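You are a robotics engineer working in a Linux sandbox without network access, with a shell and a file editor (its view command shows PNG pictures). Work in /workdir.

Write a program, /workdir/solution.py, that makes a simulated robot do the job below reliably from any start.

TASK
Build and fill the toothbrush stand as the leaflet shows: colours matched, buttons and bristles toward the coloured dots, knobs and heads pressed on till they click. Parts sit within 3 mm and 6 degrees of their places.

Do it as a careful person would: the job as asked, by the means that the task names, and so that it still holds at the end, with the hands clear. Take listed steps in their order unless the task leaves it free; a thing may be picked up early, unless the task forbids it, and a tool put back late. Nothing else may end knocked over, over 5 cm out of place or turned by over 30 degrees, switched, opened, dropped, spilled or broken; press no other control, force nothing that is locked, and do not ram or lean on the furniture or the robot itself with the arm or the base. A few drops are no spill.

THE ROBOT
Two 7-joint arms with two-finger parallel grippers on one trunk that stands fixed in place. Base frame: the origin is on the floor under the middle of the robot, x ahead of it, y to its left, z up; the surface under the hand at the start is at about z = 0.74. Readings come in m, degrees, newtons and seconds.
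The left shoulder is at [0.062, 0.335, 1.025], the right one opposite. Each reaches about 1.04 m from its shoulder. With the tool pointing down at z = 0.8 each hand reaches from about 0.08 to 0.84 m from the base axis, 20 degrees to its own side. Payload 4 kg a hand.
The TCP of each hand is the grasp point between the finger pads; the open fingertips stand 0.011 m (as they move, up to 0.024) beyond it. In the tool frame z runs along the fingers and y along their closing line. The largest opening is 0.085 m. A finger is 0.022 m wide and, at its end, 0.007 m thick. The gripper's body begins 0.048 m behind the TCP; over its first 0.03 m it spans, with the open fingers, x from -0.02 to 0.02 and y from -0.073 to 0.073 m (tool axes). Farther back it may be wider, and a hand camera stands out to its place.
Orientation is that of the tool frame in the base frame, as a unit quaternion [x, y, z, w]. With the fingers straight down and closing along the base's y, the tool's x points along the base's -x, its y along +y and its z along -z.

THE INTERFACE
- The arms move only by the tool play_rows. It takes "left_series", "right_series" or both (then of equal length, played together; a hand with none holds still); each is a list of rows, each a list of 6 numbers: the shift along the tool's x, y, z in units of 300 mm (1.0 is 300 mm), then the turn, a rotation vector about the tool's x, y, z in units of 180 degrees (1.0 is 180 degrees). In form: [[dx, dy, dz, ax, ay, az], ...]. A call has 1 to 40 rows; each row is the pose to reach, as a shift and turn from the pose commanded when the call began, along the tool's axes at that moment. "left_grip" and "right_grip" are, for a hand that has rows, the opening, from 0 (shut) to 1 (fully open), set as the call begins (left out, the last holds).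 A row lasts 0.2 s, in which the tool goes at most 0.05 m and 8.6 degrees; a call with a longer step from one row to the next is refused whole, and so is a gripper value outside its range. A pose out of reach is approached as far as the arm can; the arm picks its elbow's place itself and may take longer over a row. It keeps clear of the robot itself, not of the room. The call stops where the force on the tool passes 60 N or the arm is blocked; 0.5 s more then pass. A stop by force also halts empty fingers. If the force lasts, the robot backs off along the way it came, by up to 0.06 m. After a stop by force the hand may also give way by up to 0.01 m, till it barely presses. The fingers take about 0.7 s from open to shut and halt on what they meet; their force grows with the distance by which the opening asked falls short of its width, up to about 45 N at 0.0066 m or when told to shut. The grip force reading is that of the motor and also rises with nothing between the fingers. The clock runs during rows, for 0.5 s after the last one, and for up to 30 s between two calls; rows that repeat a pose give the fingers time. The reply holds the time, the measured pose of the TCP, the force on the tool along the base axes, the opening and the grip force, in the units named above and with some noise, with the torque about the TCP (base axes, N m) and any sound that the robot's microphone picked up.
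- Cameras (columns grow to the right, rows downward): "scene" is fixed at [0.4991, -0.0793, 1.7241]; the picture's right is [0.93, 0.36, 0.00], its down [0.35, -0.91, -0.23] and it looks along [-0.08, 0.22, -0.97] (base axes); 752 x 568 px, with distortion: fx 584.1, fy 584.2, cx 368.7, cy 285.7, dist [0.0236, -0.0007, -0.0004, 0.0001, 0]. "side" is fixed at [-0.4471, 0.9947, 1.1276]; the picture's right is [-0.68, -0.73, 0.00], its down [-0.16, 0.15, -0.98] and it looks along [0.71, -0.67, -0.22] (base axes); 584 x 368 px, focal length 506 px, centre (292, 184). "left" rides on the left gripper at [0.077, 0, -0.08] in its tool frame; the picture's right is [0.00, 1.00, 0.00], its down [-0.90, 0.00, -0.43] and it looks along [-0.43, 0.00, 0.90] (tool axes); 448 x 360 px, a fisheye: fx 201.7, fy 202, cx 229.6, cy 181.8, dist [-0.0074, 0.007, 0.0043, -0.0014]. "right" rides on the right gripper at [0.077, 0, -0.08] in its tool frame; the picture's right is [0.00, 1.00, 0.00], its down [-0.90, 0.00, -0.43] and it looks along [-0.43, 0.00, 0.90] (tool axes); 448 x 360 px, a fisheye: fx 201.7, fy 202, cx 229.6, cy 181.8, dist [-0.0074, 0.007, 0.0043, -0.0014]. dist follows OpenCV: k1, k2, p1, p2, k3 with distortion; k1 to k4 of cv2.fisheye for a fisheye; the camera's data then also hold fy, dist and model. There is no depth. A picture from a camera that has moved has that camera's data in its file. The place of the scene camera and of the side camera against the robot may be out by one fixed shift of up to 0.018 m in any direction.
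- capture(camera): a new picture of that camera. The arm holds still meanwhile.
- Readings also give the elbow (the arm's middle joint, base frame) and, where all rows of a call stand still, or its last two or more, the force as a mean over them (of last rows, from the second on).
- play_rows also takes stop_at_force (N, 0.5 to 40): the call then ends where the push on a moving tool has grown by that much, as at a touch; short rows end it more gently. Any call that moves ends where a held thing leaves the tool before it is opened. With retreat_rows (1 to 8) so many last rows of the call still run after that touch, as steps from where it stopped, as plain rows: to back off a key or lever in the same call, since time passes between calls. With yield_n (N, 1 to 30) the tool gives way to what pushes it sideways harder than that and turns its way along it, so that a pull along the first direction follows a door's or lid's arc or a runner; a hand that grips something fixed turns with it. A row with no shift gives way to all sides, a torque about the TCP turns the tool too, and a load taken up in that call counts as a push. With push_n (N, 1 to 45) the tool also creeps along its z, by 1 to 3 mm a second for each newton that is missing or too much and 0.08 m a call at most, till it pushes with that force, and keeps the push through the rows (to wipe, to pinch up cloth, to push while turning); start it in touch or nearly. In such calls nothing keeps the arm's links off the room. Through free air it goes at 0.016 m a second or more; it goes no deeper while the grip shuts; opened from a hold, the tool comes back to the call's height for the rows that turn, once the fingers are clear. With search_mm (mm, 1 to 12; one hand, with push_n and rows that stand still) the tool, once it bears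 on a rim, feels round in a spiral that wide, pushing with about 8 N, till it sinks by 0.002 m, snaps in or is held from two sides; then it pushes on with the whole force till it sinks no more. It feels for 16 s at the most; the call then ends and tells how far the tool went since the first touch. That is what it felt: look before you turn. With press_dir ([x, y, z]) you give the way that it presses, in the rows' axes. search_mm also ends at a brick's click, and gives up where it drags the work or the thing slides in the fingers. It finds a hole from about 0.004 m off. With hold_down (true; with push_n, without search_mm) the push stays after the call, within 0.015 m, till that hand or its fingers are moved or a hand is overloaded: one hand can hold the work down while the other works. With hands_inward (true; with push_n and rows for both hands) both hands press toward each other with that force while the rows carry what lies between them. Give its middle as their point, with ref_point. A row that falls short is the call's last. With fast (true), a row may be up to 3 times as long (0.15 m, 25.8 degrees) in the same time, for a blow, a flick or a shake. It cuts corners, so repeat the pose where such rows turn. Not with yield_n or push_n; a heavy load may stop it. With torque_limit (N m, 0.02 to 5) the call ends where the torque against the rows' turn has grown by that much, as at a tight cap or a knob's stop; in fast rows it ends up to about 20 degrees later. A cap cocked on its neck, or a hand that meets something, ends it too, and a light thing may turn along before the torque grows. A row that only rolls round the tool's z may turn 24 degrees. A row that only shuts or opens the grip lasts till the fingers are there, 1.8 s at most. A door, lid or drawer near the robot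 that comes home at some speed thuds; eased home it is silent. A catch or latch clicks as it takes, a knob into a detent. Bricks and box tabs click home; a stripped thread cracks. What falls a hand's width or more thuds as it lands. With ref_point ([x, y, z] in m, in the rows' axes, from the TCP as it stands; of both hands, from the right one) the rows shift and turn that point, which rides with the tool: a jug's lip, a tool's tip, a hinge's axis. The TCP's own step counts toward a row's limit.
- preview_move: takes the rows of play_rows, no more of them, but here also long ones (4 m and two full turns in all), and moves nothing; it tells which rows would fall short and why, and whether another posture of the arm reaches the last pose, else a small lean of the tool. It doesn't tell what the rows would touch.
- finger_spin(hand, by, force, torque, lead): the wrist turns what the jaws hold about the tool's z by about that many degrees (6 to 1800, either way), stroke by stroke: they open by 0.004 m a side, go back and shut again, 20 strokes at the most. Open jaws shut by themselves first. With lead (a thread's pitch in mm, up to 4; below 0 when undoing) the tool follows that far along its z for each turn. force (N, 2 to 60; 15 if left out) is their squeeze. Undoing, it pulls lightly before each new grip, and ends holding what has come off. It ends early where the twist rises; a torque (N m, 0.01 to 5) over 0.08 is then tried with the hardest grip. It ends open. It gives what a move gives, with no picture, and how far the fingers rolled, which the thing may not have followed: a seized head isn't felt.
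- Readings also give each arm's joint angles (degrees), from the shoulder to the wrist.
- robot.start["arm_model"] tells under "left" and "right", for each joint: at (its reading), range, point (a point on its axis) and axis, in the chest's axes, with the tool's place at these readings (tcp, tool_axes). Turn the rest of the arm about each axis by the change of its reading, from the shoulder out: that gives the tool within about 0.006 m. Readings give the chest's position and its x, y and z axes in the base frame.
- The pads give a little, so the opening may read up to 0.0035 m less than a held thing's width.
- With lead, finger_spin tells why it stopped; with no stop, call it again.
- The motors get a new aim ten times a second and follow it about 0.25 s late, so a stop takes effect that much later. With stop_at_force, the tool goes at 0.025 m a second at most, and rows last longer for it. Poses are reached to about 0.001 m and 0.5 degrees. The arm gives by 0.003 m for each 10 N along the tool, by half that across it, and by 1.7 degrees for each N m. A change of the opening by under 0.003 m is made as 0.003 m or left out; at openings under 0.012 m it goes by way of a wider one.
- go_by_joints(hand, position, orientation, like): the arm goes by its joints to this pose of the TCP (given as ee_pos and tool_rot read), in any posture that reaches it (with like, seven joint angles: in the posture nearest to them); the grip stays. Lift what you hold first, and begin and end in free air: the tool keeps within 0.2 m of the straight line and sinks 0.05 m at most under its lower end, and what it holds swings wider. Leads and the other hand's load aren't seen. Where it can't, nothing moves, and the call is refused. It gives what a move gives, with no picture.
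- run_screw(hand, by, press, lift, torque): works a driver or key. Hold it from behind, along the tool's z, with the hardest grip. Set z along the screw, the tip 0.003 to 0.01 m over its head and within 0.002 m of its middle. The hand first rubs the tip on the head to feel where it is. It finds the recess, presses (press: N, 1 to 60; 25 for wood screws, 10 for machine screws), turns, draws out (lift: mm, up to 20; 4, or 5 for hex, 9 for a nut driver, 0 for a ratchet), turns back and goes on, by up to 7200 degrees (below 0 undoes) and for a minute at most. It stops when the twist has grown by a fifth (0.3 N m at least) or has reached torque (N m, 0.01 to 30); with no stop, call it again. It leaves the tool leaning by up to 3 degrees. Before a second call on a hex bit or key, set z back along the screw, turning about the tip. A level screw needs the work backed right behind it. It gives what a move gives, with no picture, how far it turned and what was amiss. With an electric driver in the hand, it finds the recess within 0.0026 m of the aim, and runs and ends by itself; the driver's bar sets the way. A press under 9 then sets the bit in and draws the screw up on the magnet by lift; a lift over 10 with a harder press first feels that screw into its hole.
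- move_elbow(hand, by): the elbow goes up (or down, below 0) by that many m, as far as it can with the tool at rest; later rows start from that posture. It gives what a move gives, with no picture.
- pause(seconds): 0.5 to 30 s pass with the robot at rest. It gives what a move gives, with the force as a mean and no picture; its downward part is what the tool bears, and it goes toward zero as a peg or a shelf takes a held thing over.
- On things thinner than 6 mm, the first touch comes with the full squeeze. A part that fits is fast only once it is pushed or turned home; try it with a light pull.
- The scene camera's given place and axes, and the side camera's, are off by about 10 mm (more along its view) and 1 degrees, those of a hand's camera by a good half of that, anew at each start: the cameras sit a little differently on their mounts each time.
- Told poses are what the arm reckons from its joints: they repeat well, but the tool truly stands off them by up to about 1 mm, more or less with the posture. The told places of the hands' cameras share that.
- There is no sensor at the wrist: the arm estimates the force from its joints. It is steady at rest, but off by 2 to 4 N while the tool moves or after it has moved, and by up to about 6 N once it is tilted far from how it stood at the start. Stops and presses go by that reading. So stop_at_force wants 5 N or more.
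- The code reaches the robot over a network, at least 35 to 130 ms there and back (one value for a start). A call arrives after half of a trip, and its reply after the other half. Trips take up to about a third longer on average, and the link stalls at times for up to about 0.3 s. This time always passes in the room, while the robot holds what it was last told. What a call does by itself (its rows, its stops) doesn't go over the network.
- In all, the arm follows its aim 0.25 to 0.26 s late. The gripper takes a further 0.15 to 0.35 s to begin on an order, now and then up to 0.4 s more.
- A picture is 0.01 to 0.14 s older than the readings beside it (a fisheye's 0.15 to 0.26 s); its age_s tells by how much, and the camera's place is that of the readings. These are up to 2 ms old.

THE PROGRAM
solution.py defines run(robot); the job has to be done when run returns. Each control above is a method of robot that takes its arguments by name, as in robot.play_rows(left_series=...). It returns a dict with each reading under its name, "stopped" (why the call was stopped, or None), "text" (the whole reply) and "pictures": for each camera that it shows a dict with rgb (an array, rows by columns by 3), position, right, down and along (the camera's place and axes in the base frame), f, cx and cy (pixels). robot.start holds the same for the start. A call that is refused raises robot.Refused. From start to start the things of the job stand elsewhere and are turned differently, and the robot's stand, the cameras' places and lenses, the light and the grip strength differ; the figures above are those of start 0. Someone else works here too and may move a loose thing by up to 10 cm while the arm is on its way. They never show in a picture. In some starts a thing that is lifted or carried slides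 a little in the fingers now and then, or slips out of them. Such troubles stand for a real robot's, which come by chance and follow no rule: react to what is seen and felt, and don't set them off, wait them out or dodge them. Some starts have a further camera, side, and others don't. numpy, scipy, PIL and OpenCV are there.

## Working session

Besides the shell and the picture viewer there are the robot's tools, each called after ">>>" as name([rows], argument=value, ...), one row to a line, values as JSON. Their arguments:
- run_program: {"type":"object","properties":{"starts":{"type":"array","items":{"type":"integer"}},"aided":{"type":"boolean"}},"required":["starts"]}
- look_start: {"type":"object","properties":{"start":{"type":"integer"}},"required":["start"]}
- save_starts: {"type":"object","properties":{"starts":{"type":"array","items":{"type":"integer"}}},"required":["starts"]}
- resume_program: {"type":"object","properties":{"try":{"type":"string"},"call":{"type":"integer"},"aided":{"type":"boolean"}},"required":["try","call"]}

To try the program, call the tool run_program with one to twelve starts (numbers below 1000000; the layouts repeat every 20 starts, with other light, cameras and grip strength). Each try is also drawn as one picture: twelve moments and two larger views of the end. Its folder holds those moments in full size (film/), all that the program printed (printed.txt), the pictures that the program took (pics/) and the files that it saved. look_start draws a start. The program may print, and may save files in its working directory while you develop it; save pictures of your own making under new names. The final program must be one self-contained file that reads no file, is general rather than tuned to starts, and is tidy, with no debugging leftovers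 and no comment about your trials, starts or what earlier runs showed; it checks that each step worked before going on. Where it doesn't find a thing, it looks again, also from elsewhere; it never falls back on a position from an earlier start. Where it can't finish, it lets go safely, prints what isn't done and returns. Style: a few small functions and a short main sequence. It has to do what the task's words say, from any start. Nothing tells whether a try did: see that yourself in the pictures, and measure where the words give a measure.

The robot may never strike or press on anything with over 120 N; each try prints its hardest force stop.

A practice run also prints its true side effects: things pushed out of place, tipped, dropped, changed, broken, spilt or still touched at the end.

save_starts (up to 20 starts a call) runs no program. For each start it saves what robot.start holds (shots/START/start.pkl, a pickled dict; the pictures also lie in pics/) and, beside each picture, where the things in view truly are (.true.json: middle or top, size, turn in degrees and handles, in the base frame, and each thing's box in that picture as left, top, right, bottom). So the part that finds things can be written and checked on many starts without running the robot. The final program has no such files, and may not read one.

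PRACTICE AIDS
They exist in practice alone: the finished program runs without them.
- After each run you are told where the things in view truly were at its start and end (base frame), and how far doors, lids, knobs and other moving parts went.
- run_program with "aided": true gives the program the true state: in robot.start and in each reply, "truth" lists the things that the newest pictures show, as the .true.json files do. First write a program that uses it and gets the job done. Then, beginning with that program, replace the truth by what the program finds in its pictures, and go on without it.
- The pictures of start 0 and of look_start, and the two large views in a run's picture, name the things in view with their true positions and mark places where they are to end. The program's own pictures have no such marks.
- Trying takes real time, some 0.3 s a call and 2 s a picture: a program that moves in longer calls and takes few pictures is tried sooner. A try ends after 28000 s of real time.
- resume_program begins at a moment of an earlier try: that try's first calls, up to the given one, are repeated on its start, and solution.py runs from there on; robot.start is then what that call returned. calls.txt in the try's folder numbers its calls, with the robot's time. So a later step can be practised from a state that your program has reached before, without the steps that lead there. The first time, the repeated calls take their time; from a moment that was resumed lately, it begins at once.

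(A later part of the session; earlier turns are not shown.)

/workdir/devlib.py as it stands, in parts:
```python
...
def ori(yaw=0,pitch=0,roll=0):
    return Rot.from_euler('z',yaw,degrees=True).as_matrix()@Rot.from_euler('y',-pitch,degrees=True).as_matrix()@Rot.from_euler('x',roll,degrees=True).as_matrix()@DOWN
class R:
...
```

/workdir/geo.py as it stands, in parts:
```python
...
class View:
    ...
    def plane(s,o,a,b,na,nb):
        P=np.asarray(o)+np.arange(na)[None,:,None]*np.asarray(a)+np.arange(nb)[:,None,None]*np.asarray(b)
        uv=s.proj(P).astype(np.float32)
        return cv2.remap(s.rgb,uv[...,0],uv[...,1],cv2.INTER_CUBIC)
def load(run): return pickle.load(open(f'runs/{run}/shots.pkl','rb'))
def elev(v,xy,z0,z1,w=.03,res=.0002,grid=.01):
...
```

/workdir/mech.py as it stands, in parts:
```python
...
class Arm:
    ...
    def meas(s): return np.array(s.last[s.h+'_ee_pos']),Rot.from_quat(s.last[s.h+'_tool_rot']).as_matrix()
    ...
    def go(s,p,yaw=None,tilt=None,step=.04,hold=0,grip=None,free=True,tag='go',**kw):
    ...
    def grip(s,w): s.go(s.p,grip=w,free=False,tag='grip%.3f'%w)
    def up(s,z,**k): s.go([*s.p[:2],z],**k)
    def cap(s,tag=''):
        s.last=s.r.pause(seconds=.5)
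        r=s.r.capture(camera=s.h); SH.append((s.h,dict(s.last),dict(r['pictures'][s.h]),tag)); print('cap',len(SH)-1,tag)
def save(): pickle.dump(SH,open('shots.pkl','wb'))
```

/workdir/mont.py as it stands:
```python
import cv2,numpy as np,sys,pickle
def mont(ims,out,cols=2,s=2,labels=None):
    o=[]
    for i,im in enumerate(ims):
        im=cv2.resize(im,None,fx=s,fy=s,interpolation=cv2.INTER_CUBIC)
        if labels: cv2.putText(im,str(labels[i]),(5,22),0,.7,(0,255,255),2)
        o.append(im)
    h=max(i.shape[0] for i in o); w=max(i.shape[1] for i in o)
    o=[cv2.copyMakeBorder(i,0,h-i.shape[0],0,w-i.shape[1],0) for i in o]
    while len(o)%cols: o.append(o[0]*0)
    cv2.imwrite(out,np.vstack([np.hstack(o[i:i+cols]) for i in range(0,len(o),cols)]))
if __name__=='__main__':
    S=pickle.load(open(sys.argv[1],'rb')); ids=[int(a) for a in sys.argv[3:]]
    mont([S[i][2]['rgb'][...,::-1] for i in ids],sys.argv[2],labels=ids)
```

View /workdir/v/a.png

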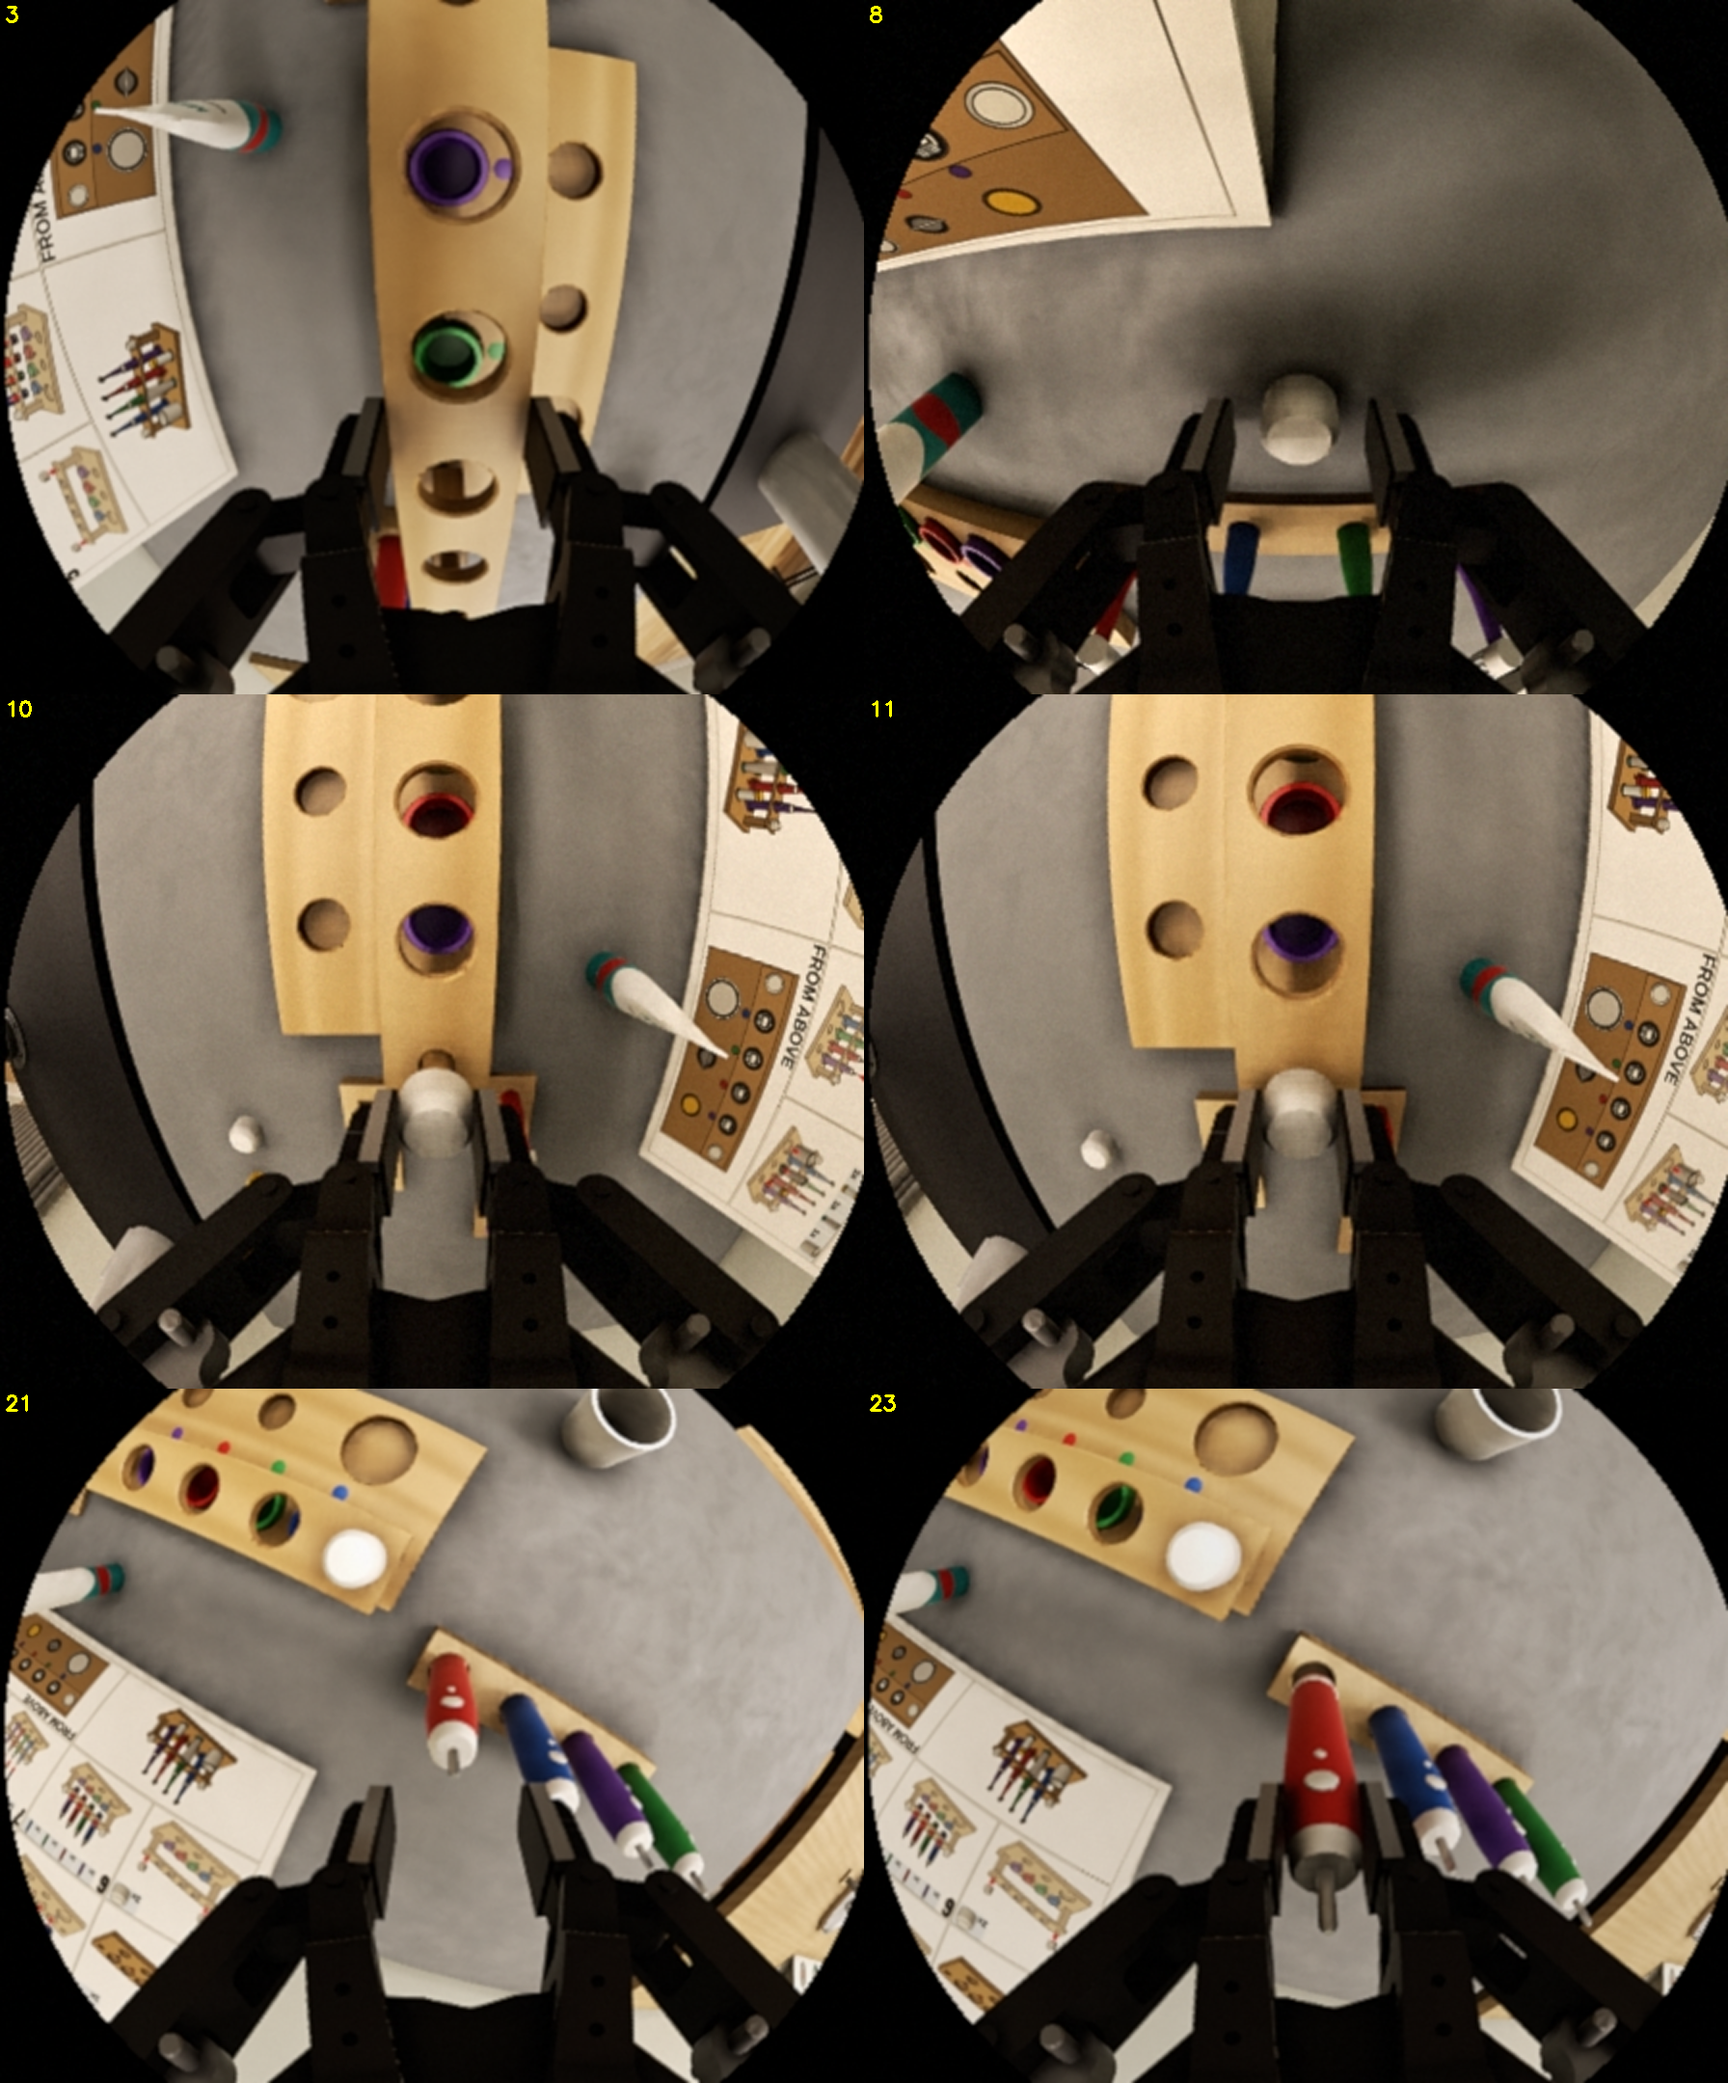

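View /workdir/v/b.png

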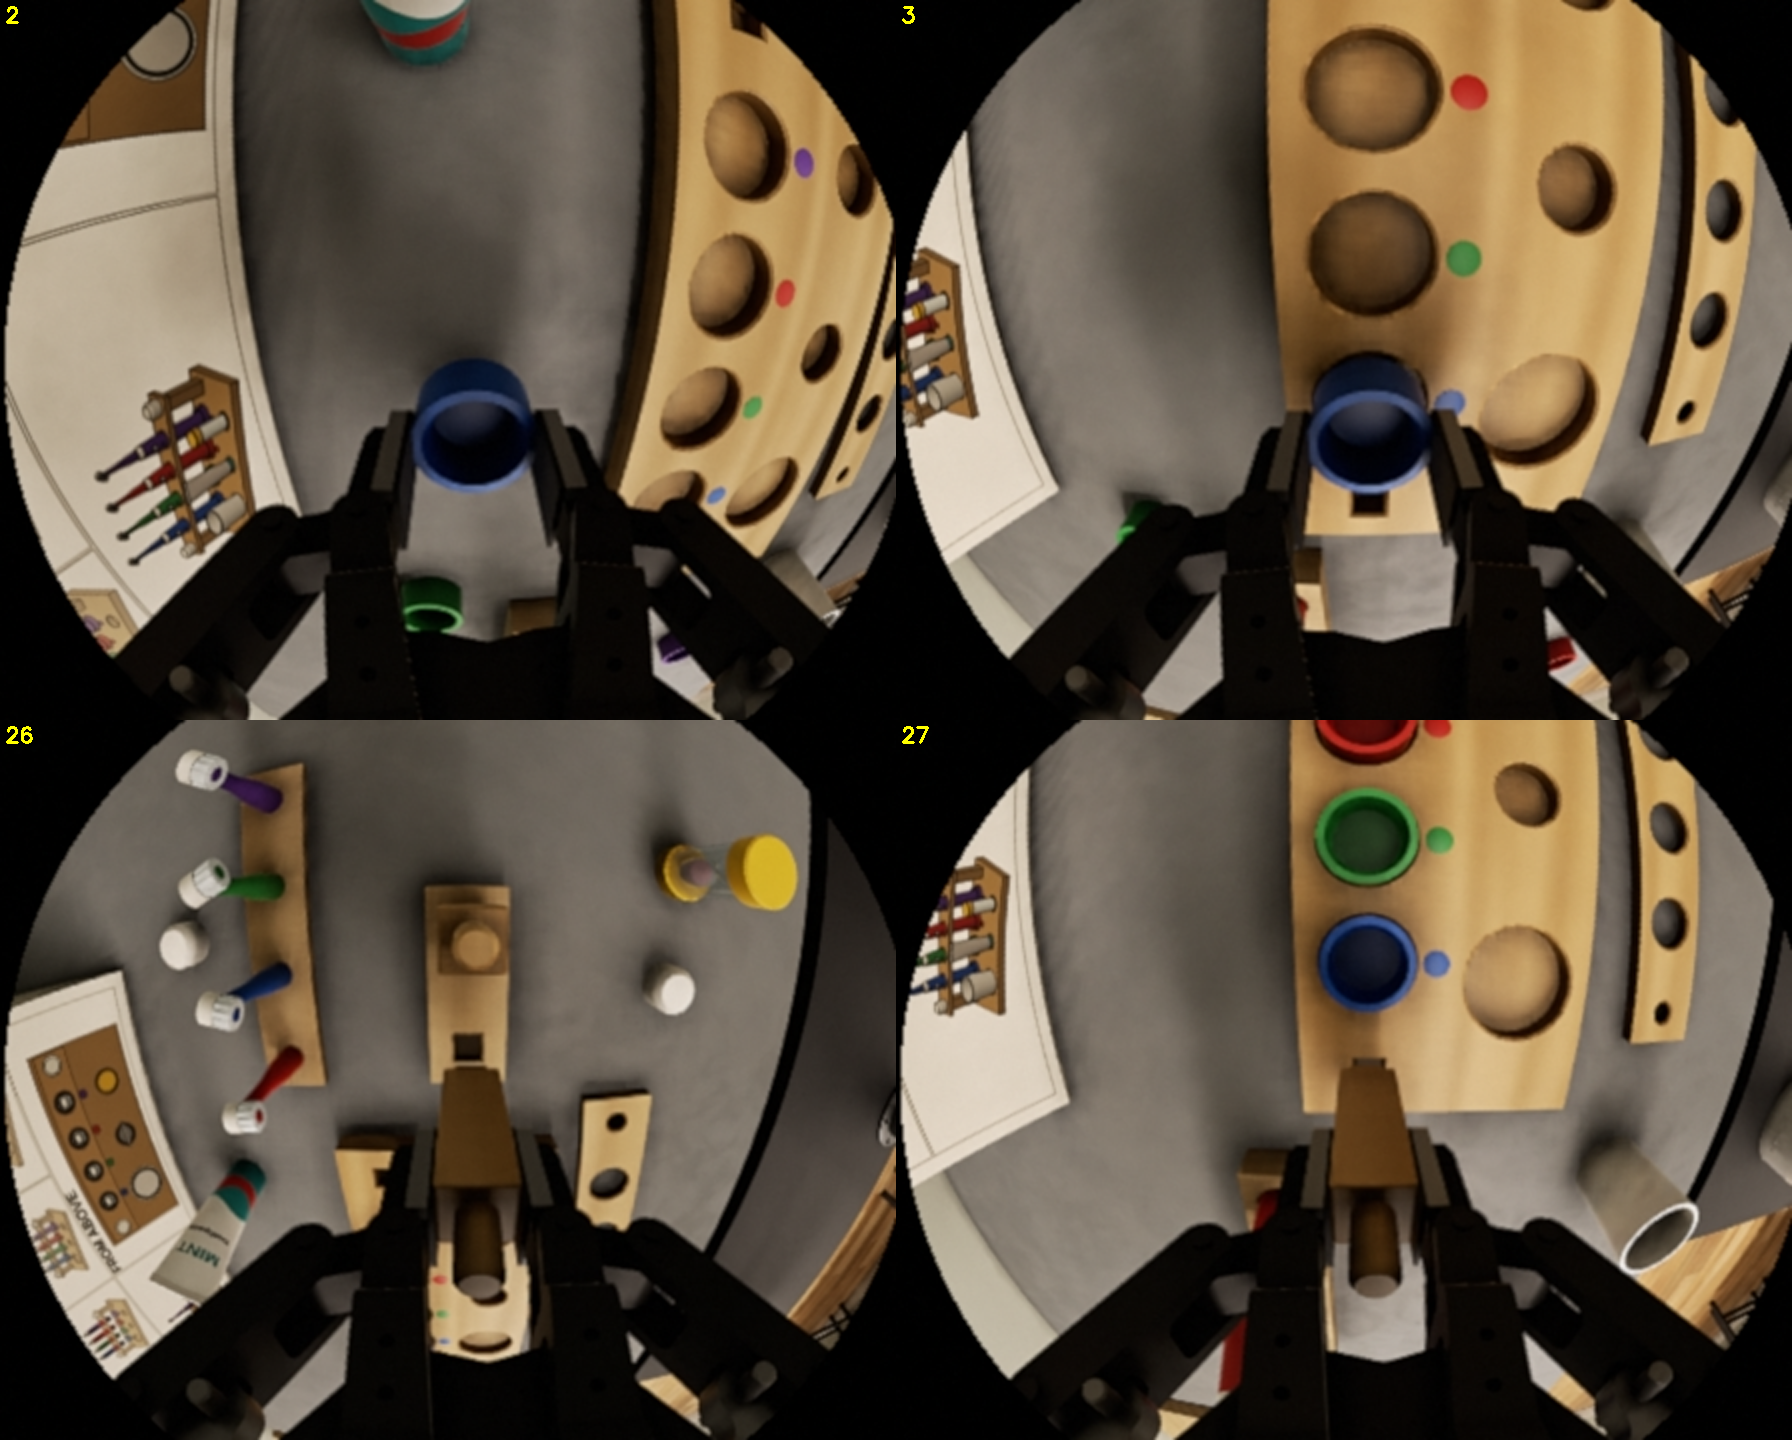

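```bash
cd /workdir; cat > solution.py <<'E'
import sys; sys.path.insert(0,'/workdir')
from mech import *
def run(robot):
    L=Arm(robot,'left');R=Arm(robot,'right'); L.yaw=60;R.yaw=-90
    a=R
    for p,y,t in (([.52,-.125,.90],-90,0),([.50,-.125,.88],-20,0),([.58,-.125,.87],-20,0),([.50,-.14,.86],-20,30),([.5,-.2,.95],-90,0),([.5,-.27,.82],-90,-30),([.5,-.27,.95],-90,0),([.44,-.125,.96],-170,0),([.5,-.125,.88],-170,0)):
        a.go(p,y,t); a.cap()
        print([t for t in robot.capture(camera='right').get('truth',[]) if 'head' in t['name']])
    save()
E
```

```text
(no output)
```

>>> resume_program(try="008_start0", call=335, aided=true)

```text
start 0: the program ran to its end; ended at 473 s after 36 calls; force stops 0; side effects: none; picture: runs/009_start0/film.png
truly, at the start (base frame, m): square post middle [0.405, -0.059, 0.796], turned -90.0 degrees; square post middle [0.405, -0.121, 0.796], turned -90.0 degrees; brush rail middle [0.301, 0.118, 0.745], turned -85.0 degrees; blue drip cup middle [0.549, 0.169, 0.751], turned 57.0 degrees; blue toothbrush handle middle [0.5, 0.413, 0.824], turned -78.0 degrees; green drip cup middle [0.572, 0.322, 0.751], turned -92.0 degrees; green toothbrush handle middle [0.5, 0.529, 0.824], turned -115.0 degrees; red drip cup middle [0.274, 0.52, 0.751], turned -83.0 degrees; red toothbrush handle middle [0.5, 0.355, 0.824], turned -60.0 degrees; purple drip cup middle [0.354, 0.447, 0.751], turned 120.0 degrees; purple toothbrush handle middle [0.5, 0.471, 0.824], turned -98.0 degrees; rinsing beaker middle [0.289, 0.356, 0.776], turned 15.0 degrees; mint toothpaste middle [0.564, 0.04, 0.795], turned -20.0 degrees; sand timer middle [0.289, -0.158, 0.78], turned 139.0 degrees; post knob middle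 [0.567, -0.126, 0.75], turned -75.0 degrees; post knob middle [0.293, -0.093, 0.75], turned 110.0 degrees
truly, at the end (base frame, m): square post middle [0.454, 0.278, 0.8], turned -90.0 degrees; square post middle [0.454, 0.022, 0.8], turned -90.0 degrees; brush rail middle [0.454, 0.15, 0.835], turned -90.0 degrees; blue drip cup middle [0.454, 0.229, 0.759], turned 57.0 degrees; blue toothbrush handle middle [0.453, 0.229, 0.831], turned -91.0 degrees; green drip cup middle [0.455, 0.176, 0.759], turned -171.0 degrees; green toothbrush handle middle [0.454, 0.175, 0.831], turned -90.0 degrees; red drip cup middle [0.453, 0.125, 0.759], turned -83.0 degrees; red toothbrush handle middle [0.453, 0.125, 0.831], turned -90.0 degrees; purple drip cup middle [0.454, 0.073, 0.759], turned 121.0 degrees; purple toothbrush handle middle [0.455, 0.073, 0.831], turned -90.0 degrees; rinsing beaker middle [0.289, 0.356, 0.776], turned 15.0 degrees; mint toothpaste middle [0.564, 0.04, 0.795], turned -20.0 degrees; sand timer middle [0.289, -0.158, 0.78], turned 139.0 degrees; post knob middle [0.454, 0.022, 0.852], turned 14.0 degrees; post knob middle [0.454, 0.278, 0.851], turned 105.0 degrees
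446 r go p=[ 0.5204 -0.1261  0.901 ] e=[ 0.4 -1.1  1. ] F=[0.3, -0.2, -0.1] w=0.0452 g=0.0 q3,4,7=[-9.4 87.  61. ] 
cap 0 
[]
450 r go p=[ 0.4992 -0.1245  0.8805] e=[-0.8  0.5  0.5] F=[2.2, -0.3, -1.4] w=0.0452 g=0.1 q3,4,7=[-27.   92.5 118.8] 
cap 1 
[]
453 r go p=[ 0.58   -0.1237  0.8697] e=[ 0.   1.3 -0.3] F=[2.5, -1.0, -1.1] w=0.0452 g=0.0 q3,4,7=[-25.9  76.1 123.8] 
cap 2 
[]
456 r go p=[ 0.4999 -0.1392  0.8602] e=[-0.1  0.8  0.2] F=[-0.2, 0.2, -2.6] w=0.0452 g=0.1 q3,4,7=[ 11.6 116.9  78.1] 
cap 3 
[]
460 r go p=[ 0.4996 -0.1991  0.9499] e=[-0.4  0.9 -0.1] F=[-0.2, 0.3, -0.6] w=0.0452 g=0.1 q3,4,7=[ 3.9 92.6 75.4] 
cap 4 
[]
462 r go p=[ 0.4996 -0.2699  0.8201] e=[-0.4  0.1  0.1] F=[0.2, -0.9, -0.1] w=0.0452 g=0.0 q3,4,7=[-18.9 104.5 119.6] 
cap 5 
[]
465 r go p=[ 0.4995 -0.2692  0.9504] e=[-0.5  0.8  0.4] F=[0.2, 0.7, -1.1] w=0.0452 g=0.1 q3,4,7=[-3.2 95.1 80.7] 
cap 6 
[]
469 r go p=[ 0.4403 -0.1249  0.9595] e=[ 0.3  0.1 -0.5] F=[-0.1, -1.4, -1.4] w=0.0452 g=0.1 q3,4,7=[  9.8  96.5 -14.4] 
cap 7 
[]
472 r go p=[ 0.5004 -0.1251  0.8795] e=[ 0.4 -0.1 -0.5] F=[0.2, -0.1, -0.8] w=0.0452 g=0.1 q3,4,7=[10.6 92.9 -8.5] 
cap 8 
[]
```

```bash
cd /workdir; cat > t3.py <<'E'
from geo import *
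from mont import mont
np.set_printoptions(suppress=True,precision=4,linewidth=200)
m=np.load('mount0r.npy')
S=load('009_start0'); V=[View(s[2],m) for s in S]
# triangulate green neck
ims=[elev(V[i],[.507,-.1476],.735,.835,w=.02,res=.000125) for i in (1,3,5,8)]+[elev(V[i],[.507,-.194],.735,.835,w=.02,res=.000125) for i in (5,)]
mont(ims,'v/a.png',cols=5,s=1)
mont([V[i].plane([.48,-.22,.815],[0,.000125,0],[.000125,0,0],1500,400)[...,::-1] for i in (2,)],'v/b.png',cols=1,s=1)
E
python3 t3.py; cat runs/009_start0/pics/*right.true.json 2>/dev/null | head -c 300; ls runs/009_start0/pics | head
```

```text
381_right.json
381_right.png
382_right.json
382_right.png
386_right.json
386_right.png
387_right.json
387_right.png
390_right.json
390_right.png
```

View /workdir/v/a.png

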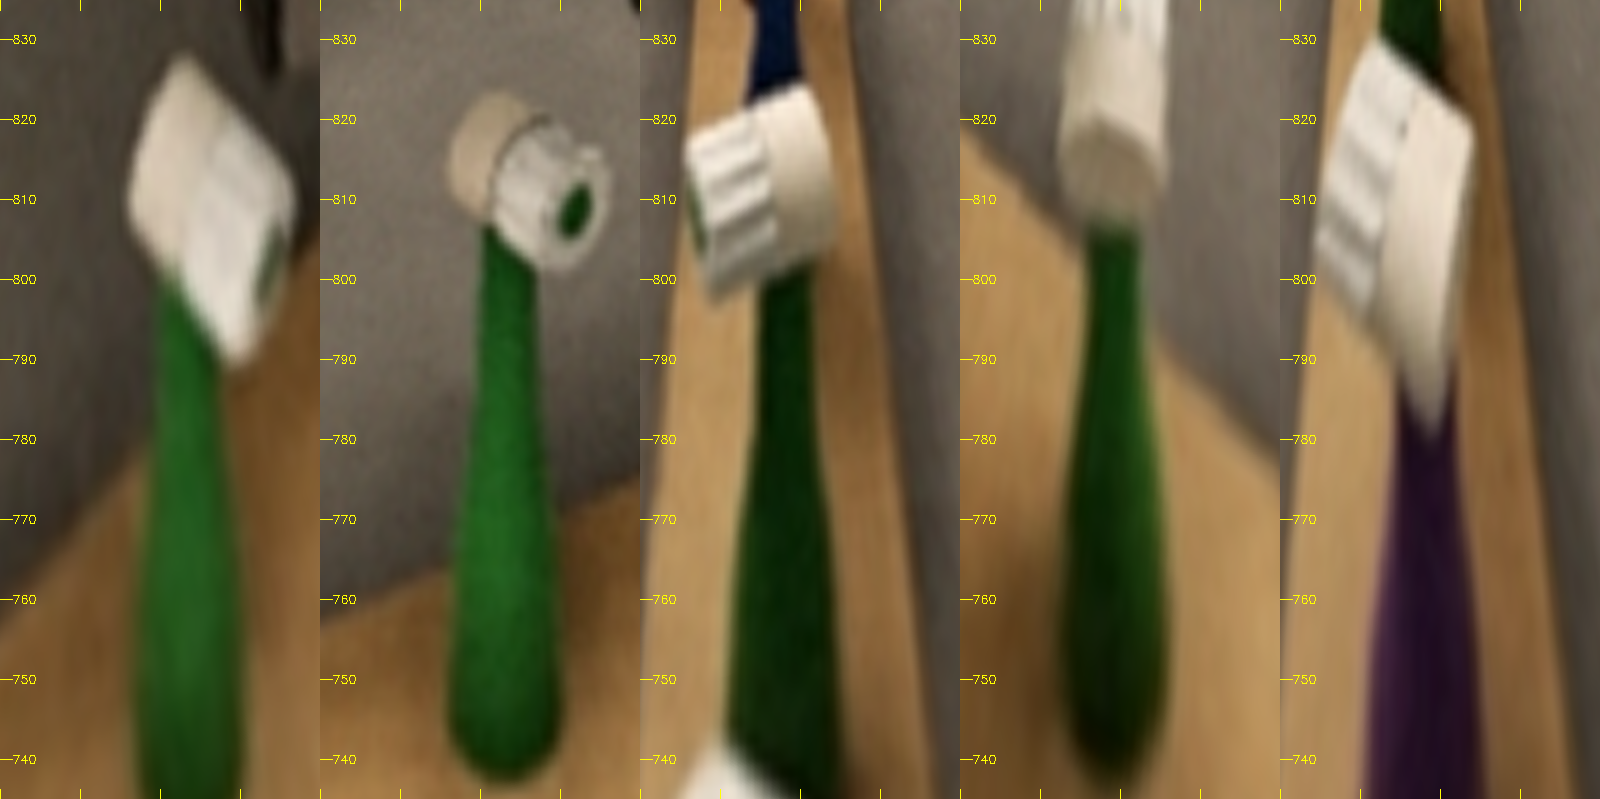

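View /workdir/v/b.png

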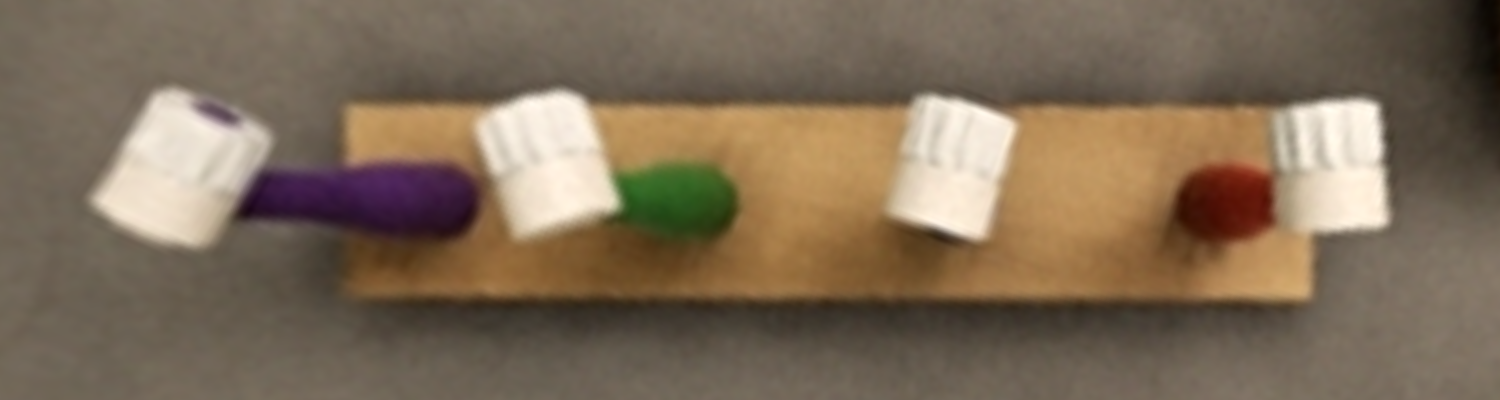

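```bash
cd /workdir; cat > solution.py <<'E'
import sys; sys.path.insert(0,'/workdir')
from mech import *
def run(robot):
    L=Arm(robot,'left');R=Arm(robot,'right'); L.yaw=60;R.yaw=-90
    a=R
    for c,y,yaw,ty,tilt,zg,off in (('purple',-.1977,-28,.073,0,.784,0),('red',-.0537,4,.125,0,.784,.001),('green',-.1497,20,.175,0,.805,0),('blue',-.1017,-15,.229,12,.784,.002)):
        t=np.array([.4535,ty-.0012+off]); d=zg-.749
        def sh(yw): return -ori(yw,tilt)[:2,2]*.018
        xy=np.array([.505,y])
        a.go([*xy,.95],yaw,tilt,grip=.03); a.up(.87); a.cap('over head'); a.go([*(xy+sh(yaw)),zg]); a.cap('at head'); a.grip(0); a.up(.85); a.cap('held head'); a.up(1.0)
        a.go([.43,-.02,1.03],0); a.go([*(t+sh(0)),.945+d],0); a.cap('head high'); a.go([*(t+sh(0)),.916+d]); a.cap('head over shaft')
        a.go([*(t+sh(0)),.88+d],stop_at_force=6,step=.004,free=False,tag='INSERT')
        a.cap('head touch')
        if a.meas()[0][2]>.904+d:
            a.go(a.p,hold=3,push_n=10,search_mm=4,press_dir=list(a.M.T@[0,0,-1]),tag='SEARCH'); a.cap('searched')
        for f in (20,30,40):
            a.go(a.p-[0,0,.025],stop_at_force=f,step=.004,free=False,tag='PUSH%d'%f)
        a.cap('head in'); a.grip(.03); a.up(1.02 if tilt else 1.0); a.cap('head done'); a.go([.43,-.02,1.03])
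    save()
E
```

```text
(no output)
```

>>> resume_program(try="008_start0", call=335)

```text
start 0: the program ran to its end; ended at 655 s after 140 calls; force stops 0; side effects: none; picture: runs/010_start0/film.png
truly, at the start (base frame, m): square post middle [0.405, -0.059, 0.796], turned -90.0 degrees; square post middle [0.405, -0.121, 0.796], turned -90.0 degrees; brush rail middle [0.301, 0.118, 0.745], turned -85.0 degrees; blue drip cup middle [0.549, 0.169, 0.751], turned 57.0 degrees; blue toothbrush handle middle [0.5, 0.413, 0.824], turned -78.0 degrees; green drip cup middle [0.572, 0.322, 0.751], turned -92.0 degrees; green toothbrush handle middle [0.5, 0.529, 0.824], turned -115.0 degrees; red drip cup middle [0.274, 0.52, 0.751], turned -83.0 degrees; red toothbrush handle middle [0.5, 0.355, 0.824], turned -60.0 degrees; purple drip cup middle [0.354, 0.447, 0.751], turned 120.0 degrees; purple toothbrush handle middle [0.5, 0.471, 0.824], turned -98.0 degrees; rinsing beaker middle [0.289, 0.356, 0.776], turned 15.0 degrees; mint toothpaste middle [0.564, 0.04, 0.795], turned -20.0 degrees; sand timer middle [0.289, -0.158, 0.78], turned 139.0 degrees; post knob middle [0.567, -0.126, 0.75], turned -75.0 degrees; post knob middle [0.293, -0.093, 0.75], turned 110.0 degrees
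truly, at the end (base frame, m): square post middle [0.454, 0.279, 0.8], turned -89.0 degrees; square post middle [0.457, 0.023, 0.8], turned -91.0 degrees; brush rail middle [0.456, 0.151, 0.835], turned -89.0 degrees; blue drip cup middle [0.455, 0.229, 0.759], turned 58.0 degrees; blue toothbrush handle middle [0.455, 0.229, 0.831], turned -90.0 degrees; green drip cup middle [0.456, 0.177, 0.759], turned -178.0 degrees; green toothbrush handle middle [0.456, 0.178, 0.831], turned -88.0 degrees; red drip cup middle [0.455, 0.124, 0.759], turned -86.0 degrees; red toothbrush handle middle [0.456, 0.124, 0.831], turned -87.0 degrees; purple drip cup middle [0.456, 0.072, 0.759], turned 119.0 degrees; purple toothbrush handle middle [0.456, 0.072, 0.831], turned -129.0 degrees; rinsing beaker middle [0.289, 0.356, 0.776], turned 15.0 degrees; mint toothpaste middle [0.564, 0.04, 0.795], turned -20.0 degrees; sand timer middle [0.289, -0.158, 0.78], turned 139.0 degrees; post knob middle [0.457, 0.023, 0.852], turned 26.0 degrees; post knob middle [0.454, 0.279, 0.852], turned 101.0 degrees
91 -0.0198  1.031 ] e=[-0.9  0.2  1. ] F=[2.1, -0.2, 0.7] w=0.03 g=0.1 q3,4,7=[-33.5  76.9 127.1] 
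602 r go p=[ 0.5038 -0.1009  0.951 ] e=[-1.2  0.8  1. ] F=[1.7, -2.2, -2.2] w=0.03 g=0.1 q3,4,7=[-24.7  93.  114.1] 
603 r go p=[ 0.5044 -0.1008  0.8701] e=[-0.2  0.6  0.1] F=[1.9, 0.2, 1.1] w=0.03 g=0.1 q3,4,7=[-21.8  99.6 108.5] 
cap 27 over head
605 r go p=[ 0.5011 -0.1007  0.785 ] e=[-0.3  0.   1. ] F=[0.1, 0.8, -1.2] w=0.03 g=0.0 q3,4,7=[-15.7 104.2 100. ] 
cap 28 at head
608 r grip0.000 p=[ 0.5008 -0.1007  0.7849] e=[-0.5  0.   0.7] F=[-0.2, 0.3, -1.9] w=0.0132 g=44.7 q3,4,7=[-15.7 104.3  99.9] 
610 r go p=[ 0.5011 -0.1005  0.8503] e=[-0.2  0.2  0.3] F=[0.6, 0.8, 0.7] w=0.0132 g=44.9 q3,4,7=[-19.6 101.4 106.7] 
cap 29 held head
612 r go p=[ 0.5007 -0.101   1.0006] e=[-0.6 -0.3  0.6] F=[1.3, 0.1, -0.4] w=0.0132 g=44.6 q3,4,7=[-26.6  88.  117.7] 
613 r go p=[ 0.43   -0.0206  1.0303] e=[ 0.  -0.6  0.3] F=[0.8, 0.7, -1.9] w=0.0132 g=44.7 q3,4,7=[-32.5  87.2 119.5] 
615 r go p=[0.4508 0.2254 0.9843] e=[ 1.  -4.4  4.3] F=[0.1, -11.3, 5.8] w=0.0132 g=44.9 q3,4,7=[-26.5  35.6 111.9] 
cap 30 head high
617 r go p=[0.4548 0.228  0.9726] e=[ 5.  -1.8 21.6] F=[0.2, -12.4, 26.9] w=0.0132 g=45.1 q3,4,7=[-26.4  41.  109.4] 
cap 31 head over shaft
620 r INSERT p=[0.4533 0.2337 0.9664] e=[ 3.5  3.9 51.4] F=[0.5, 0.1, -0.2] w=0.0132 g=45.1 q3,4,7=[-26.6  41.8 109.6] ["stopped in row 4 (right hand): the force on the tool changed by as much as was asked; the commanded pose now lies on the row's line, as far along as the tool got"]
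cap 32 head touch
639 r SEARCH p=[0.4549 0.2337 0.9468] e=[  1.6   0.  -19.6] F=[0.1, -0.8, 7.8] w=0.0132 g=44.7 q3,4,7=[-26.1  40.2 110.3] ['the right tool went since the first touch: [0.0008, 0.0014, 0.0]']
cap 33 searched
642 r PUSH20 p=[0.4554 0.233  0.9209] e=[ 0.5 -0.7 -0.9] F=[2.4, 0.6, 6.0] w=0.0132 g=44.8 q3,4,7=[-25.9  42.9 109.9] 
644 r PUSH30 p=[0.4544 0.2326 0.8912] e=[-0.5 -1.1 -5.6] F=[2.0, 1.8, -0.5] w=0.0132 g=45.0 q3,4,7=[-25.5  46.4 108.3] 
646 r PUSH40 p=[0.4557 0.2351 0.8794] e=[0.8 1.4 7.6] F=[3.3, 0.7, 15.5] w=0.0132 g=45.2 q3,4,7=[-25.3  47.8 107.5] 
cap 34 head in
650 r grip0.030 p=[0.4557 0.2345 0.881 ] e=[0.8 0.8 9.2] F=[3.1, 0.0, -0.9] w=0.03 g=0.3 q3,4,7=[-25.3  46.8 107.9] 
651 r go p=[0.4539 0.2335 1.0144] e=[-1.  -0.2 -5.6] F=[1.4, -0.8, -1.5] w=0.03 g=0.0 q3,4,7=[-25.2  24.9 116.7] 
cap 35 head done
654 r go p=[ 0.4306 -0.021   1.0302] e=[ 0.6 -1.   0.2] F=[0.5, -0.4, -0.4] w=0.03 g=0.0 q3,4,7=[-32.1  87.7 120.6]
```

```bash
cd /workdir; d=$(ls -d runs/* | tail -1); echo $d; grep -E 'INSERT|SEARCH|grip0.000|PUSH|\] \[|^cap.*(over sh|done)' $d/printed.txt | sed "s/the commanded pose [^\"]*//; s/the force on the tool changed by as much as was asked/FORCE/" | cut -c1-300; tail -1 $d/calls.txt
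```

```text
runs/010_start0
452 r grip0.000 p=[ 0.5047 -0.1971  0.7839] e=[-0.2  0.4 -0. ] F=[2.0, -0.5, -0.6] w=0.0136 g=45.0 q3,4,7=[-14.5 101.8 121.9] 
cap 4 head over shaft
465 r INSERT p=[0.4543 0.0731 0.9397] e=[ 0.8  1.3 24.7] F=[0.7, 0.5, -0.6] w=0.0136 g=45.0 q3,4,7=[-27.   68.9 121.8] ["stopped in row 6 (right hand): FORCE; "]
477 r SEARCH p=[0.457  0.0751 0.9343] e=[ 2.7  2.  -5.4] F=[1.0, -0.6, -0.7] w=0.0136 g=44.7 q3,4,7=[-27.   68.5 121.8] ['the right tool went since the first touch: [0.0024, 0.0023, -0.0052]', 'stopped in row 4 (right hand): it sank and bears again, or is held from two sides; 
480 r PUSH20 p=[0.4581 0.0758 0.9325] e=[ 1.1  0.7 23.2] F=[1.4, -0.2, 0.3] w=0.0136 g=44.5 q3,4,7=[-27.2  68.8 121.5] ["stopped in row 6 (right hand): FORCE; "]
482 r PUSH30 p=[0.459  0.0771 0.9275] e=[ 0.9  1.3 20. ] F=[-1.0, -1.0, -1.0] w=0.0136 g=44.9 q3,4,7=[-27.2  69.1 121.5] ['heard: snap', "stopped in row 7 (right hand): FORCE; "]
484 r PUSH40 p=[0.4615 0.079  0.9267] e=[ 2.5  1.9 24.2] F=[-2.7, -4.9, 32.5] w=0.0136 g=45.1 q3,4,7=[-26.9  68.3 120.8] 
cap 8 head done
498 r grip0.000 p=[ 0.5072 -0.0532  0.7969] e=[ 2.   0.1 10. ] F=[-2.4, -4.5, 21.1] w=0.0116 g=44.6 q3,4,7=[-24.2  88.1 133.4] 
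505 r go p=[0.4544 0.1257 0.9856] e=[0.9 0.9 5.6] F=[1.5, -3.0, 10.4] w=0.0116 g=45.1 q3,4,7=[-29.   52.5 119.6] ['heard: pop']
cap 13 head over shaft
510 r INSERT p=[0.4565 0.137  0.9813] e=[ 3.  12.2 66.3] F=[1.8, -0.1, -0.9] w=0.0116 g=45.3 q3,4,7=[-27.2  54.6 119.6] ["stopped in row 3 (right hand): FORCE; "]
530 r SEARCH p=[0.4559 0.1349 0.941 ] e=[ -0.6  -2.1 -40.3] F=[-1.6, 0.2, 6.6] w=0.0116 g=44.6 q3,4,7=[-27.1  55.1 119.1] ['the right tool went since the first touch: [0.0007, -0.0004, -0.0001]']
533 r PUSH20 p=[0.4575 0.1384 0.9409] e=[ 1.6  3.5 24.9] F=[1.5, 0.3, -1.1] w=0.0116 g=44.4 q3,4,7=[-27.2  55.7 119.1] ["stopped in row 6 (right hand): FORCE; "]
536 r PUSH30 p=[0.4572 0.1382 0.9171] e=[-0.3 -0.2  1.2] F=[1.6, 0.1, -1.0] w=0.0116 g=45.0 q3,4,7=[-26.8  56.6 118.3] 
538 r PUSH40 p=[0.4585 0.1418 0.9092] e=[ 1.   3.4 18.3] F=[-0.7, 0.8, 22.2] w=0.0116 g=45.0 q3,4,7=[-26.7  57.3 117.9] 
543 r go p=[0.458  0.1381 1.0001] e=[ 0.5 -0.3  0.1] F=[0.7, -0.9, -0.5] w=0.03 g=0.1 q3,4,7=[-27.6  45.6 120.6] ['heard: thud']
cap 17 head done
554 r grip0.000 p=[ 0.5047 -0.1505  0.8061] e=[-0.3 -0.6  1. ] F=[1.2, 0.3, -0.8] w=0.0124 g=44.6 q3,4,7=[-28.5  97.2 155. ] 
cap 22 head over shaft
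567 r INSERT p=[0.4542 0.174  0.961 ] e=[ 0.7  0.2 25. ] F=[1.8, 0.4, -1.0] w=0.0124 g=44.3 q3,4,7=[-28.3  42.8 118.4] ["stopped in row 5 (right hand): FORCE; "]
585 r SEARCH p=[0.456  0.175  0.9544] e=[ 1.8  1.  -6.6] F=[0.6, -1.5, 7.6] w=0.0124 g=44.6 q3,4,7=[-28.1  42.2 118.6] ['the right tool went since the first touch: [0.002, 0.001, -0.0062]']
588 r PUSH20 p=[0.4573 0.1753 0.9497] e=[ 1.3  0.3 20.3] F=[-0.2, 0.2, 2.2] w=0.0124 g=44.9 q3,4,7=[-28.1  42.8 118.4] ['heard: snap', "stopped in row 7 (right hand): FORCE; "]
590 r PUSH30 p=[0.4577 0.175  0.9495] e=[ 0.4 -0.3 24.8] F=[-1.2, -0.9, 0.9] w=0.0124 g=44.1 q3,4,7=[-27.9  42.4 118.4] ["stopped in row 7 (right hand): FORCE; "]
592 r PUSH40 p=[0.4576 0.1761 0.9489] e=[-0.1  1.1 24.4] F=[-2.5, -2.8, 30.8] w=0.0124 g=44.5 q3,4,7=[-28.2  44.  118.1] 
cap 26 head done
608 r grip0.000 p=[ 0.5008 -0.1007  0.7849] e=[-0.5  0.   0.7] F=[-0.2, 0.3, -1.9] w=0.0132 g=44.7 q3,4,7=[-15.7 104.3  99.9] 
cap 31 head over shaft
620 r INSERT p=[0.4533 0.2337 0.9664] e=[ 3.5  3.9 51.4] F=[0.5, 0.1, -0.2] w=0.0132 g=45.1 q3,4,7=[-26.6  41.8 109.6] ["stopped in row 4 (right hand): FORCE; "]
639 r SEARCH p=[0.4549 0.2337 0.9468] e=[  1.6   0.  -19.6] F=[0.1, -0.8, 7.8] w=0.0132 g=44.7 q3,4,7=[-26.1  40.2 110.3] ['the right tool went since the first touch: [0.0008, 0.0014, 0.0]']
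642 r PUSH20 p=[0.4554 0.233  0.9209] e=[ 0.5 -0.7 -0.9] F=[2.4, 0.6, 6.0] w=0.0132 g=44.8 q3,4,7=[-25.9  42.9 109.9] 
644 r PUSH30 p=[0.4544 0.2326 0.8912] e=[-0.5 -1.1 -5.6] F=[2.0, 1.8, -0.5] w=0.0132 g=45.0 q3,4,7=[-25.5  46.4 108.3] 
646 r PUSH40 p=[0.4557 0.2351 0.8794] e=[0.8 1.4 7.6] F=[3.3, 0.7, 15.5] w=0.0132 g=45.2 q3,4,7=[-25.3  47.8 107.5] 
cap 35 head done
475 654.5 s play_rows
```

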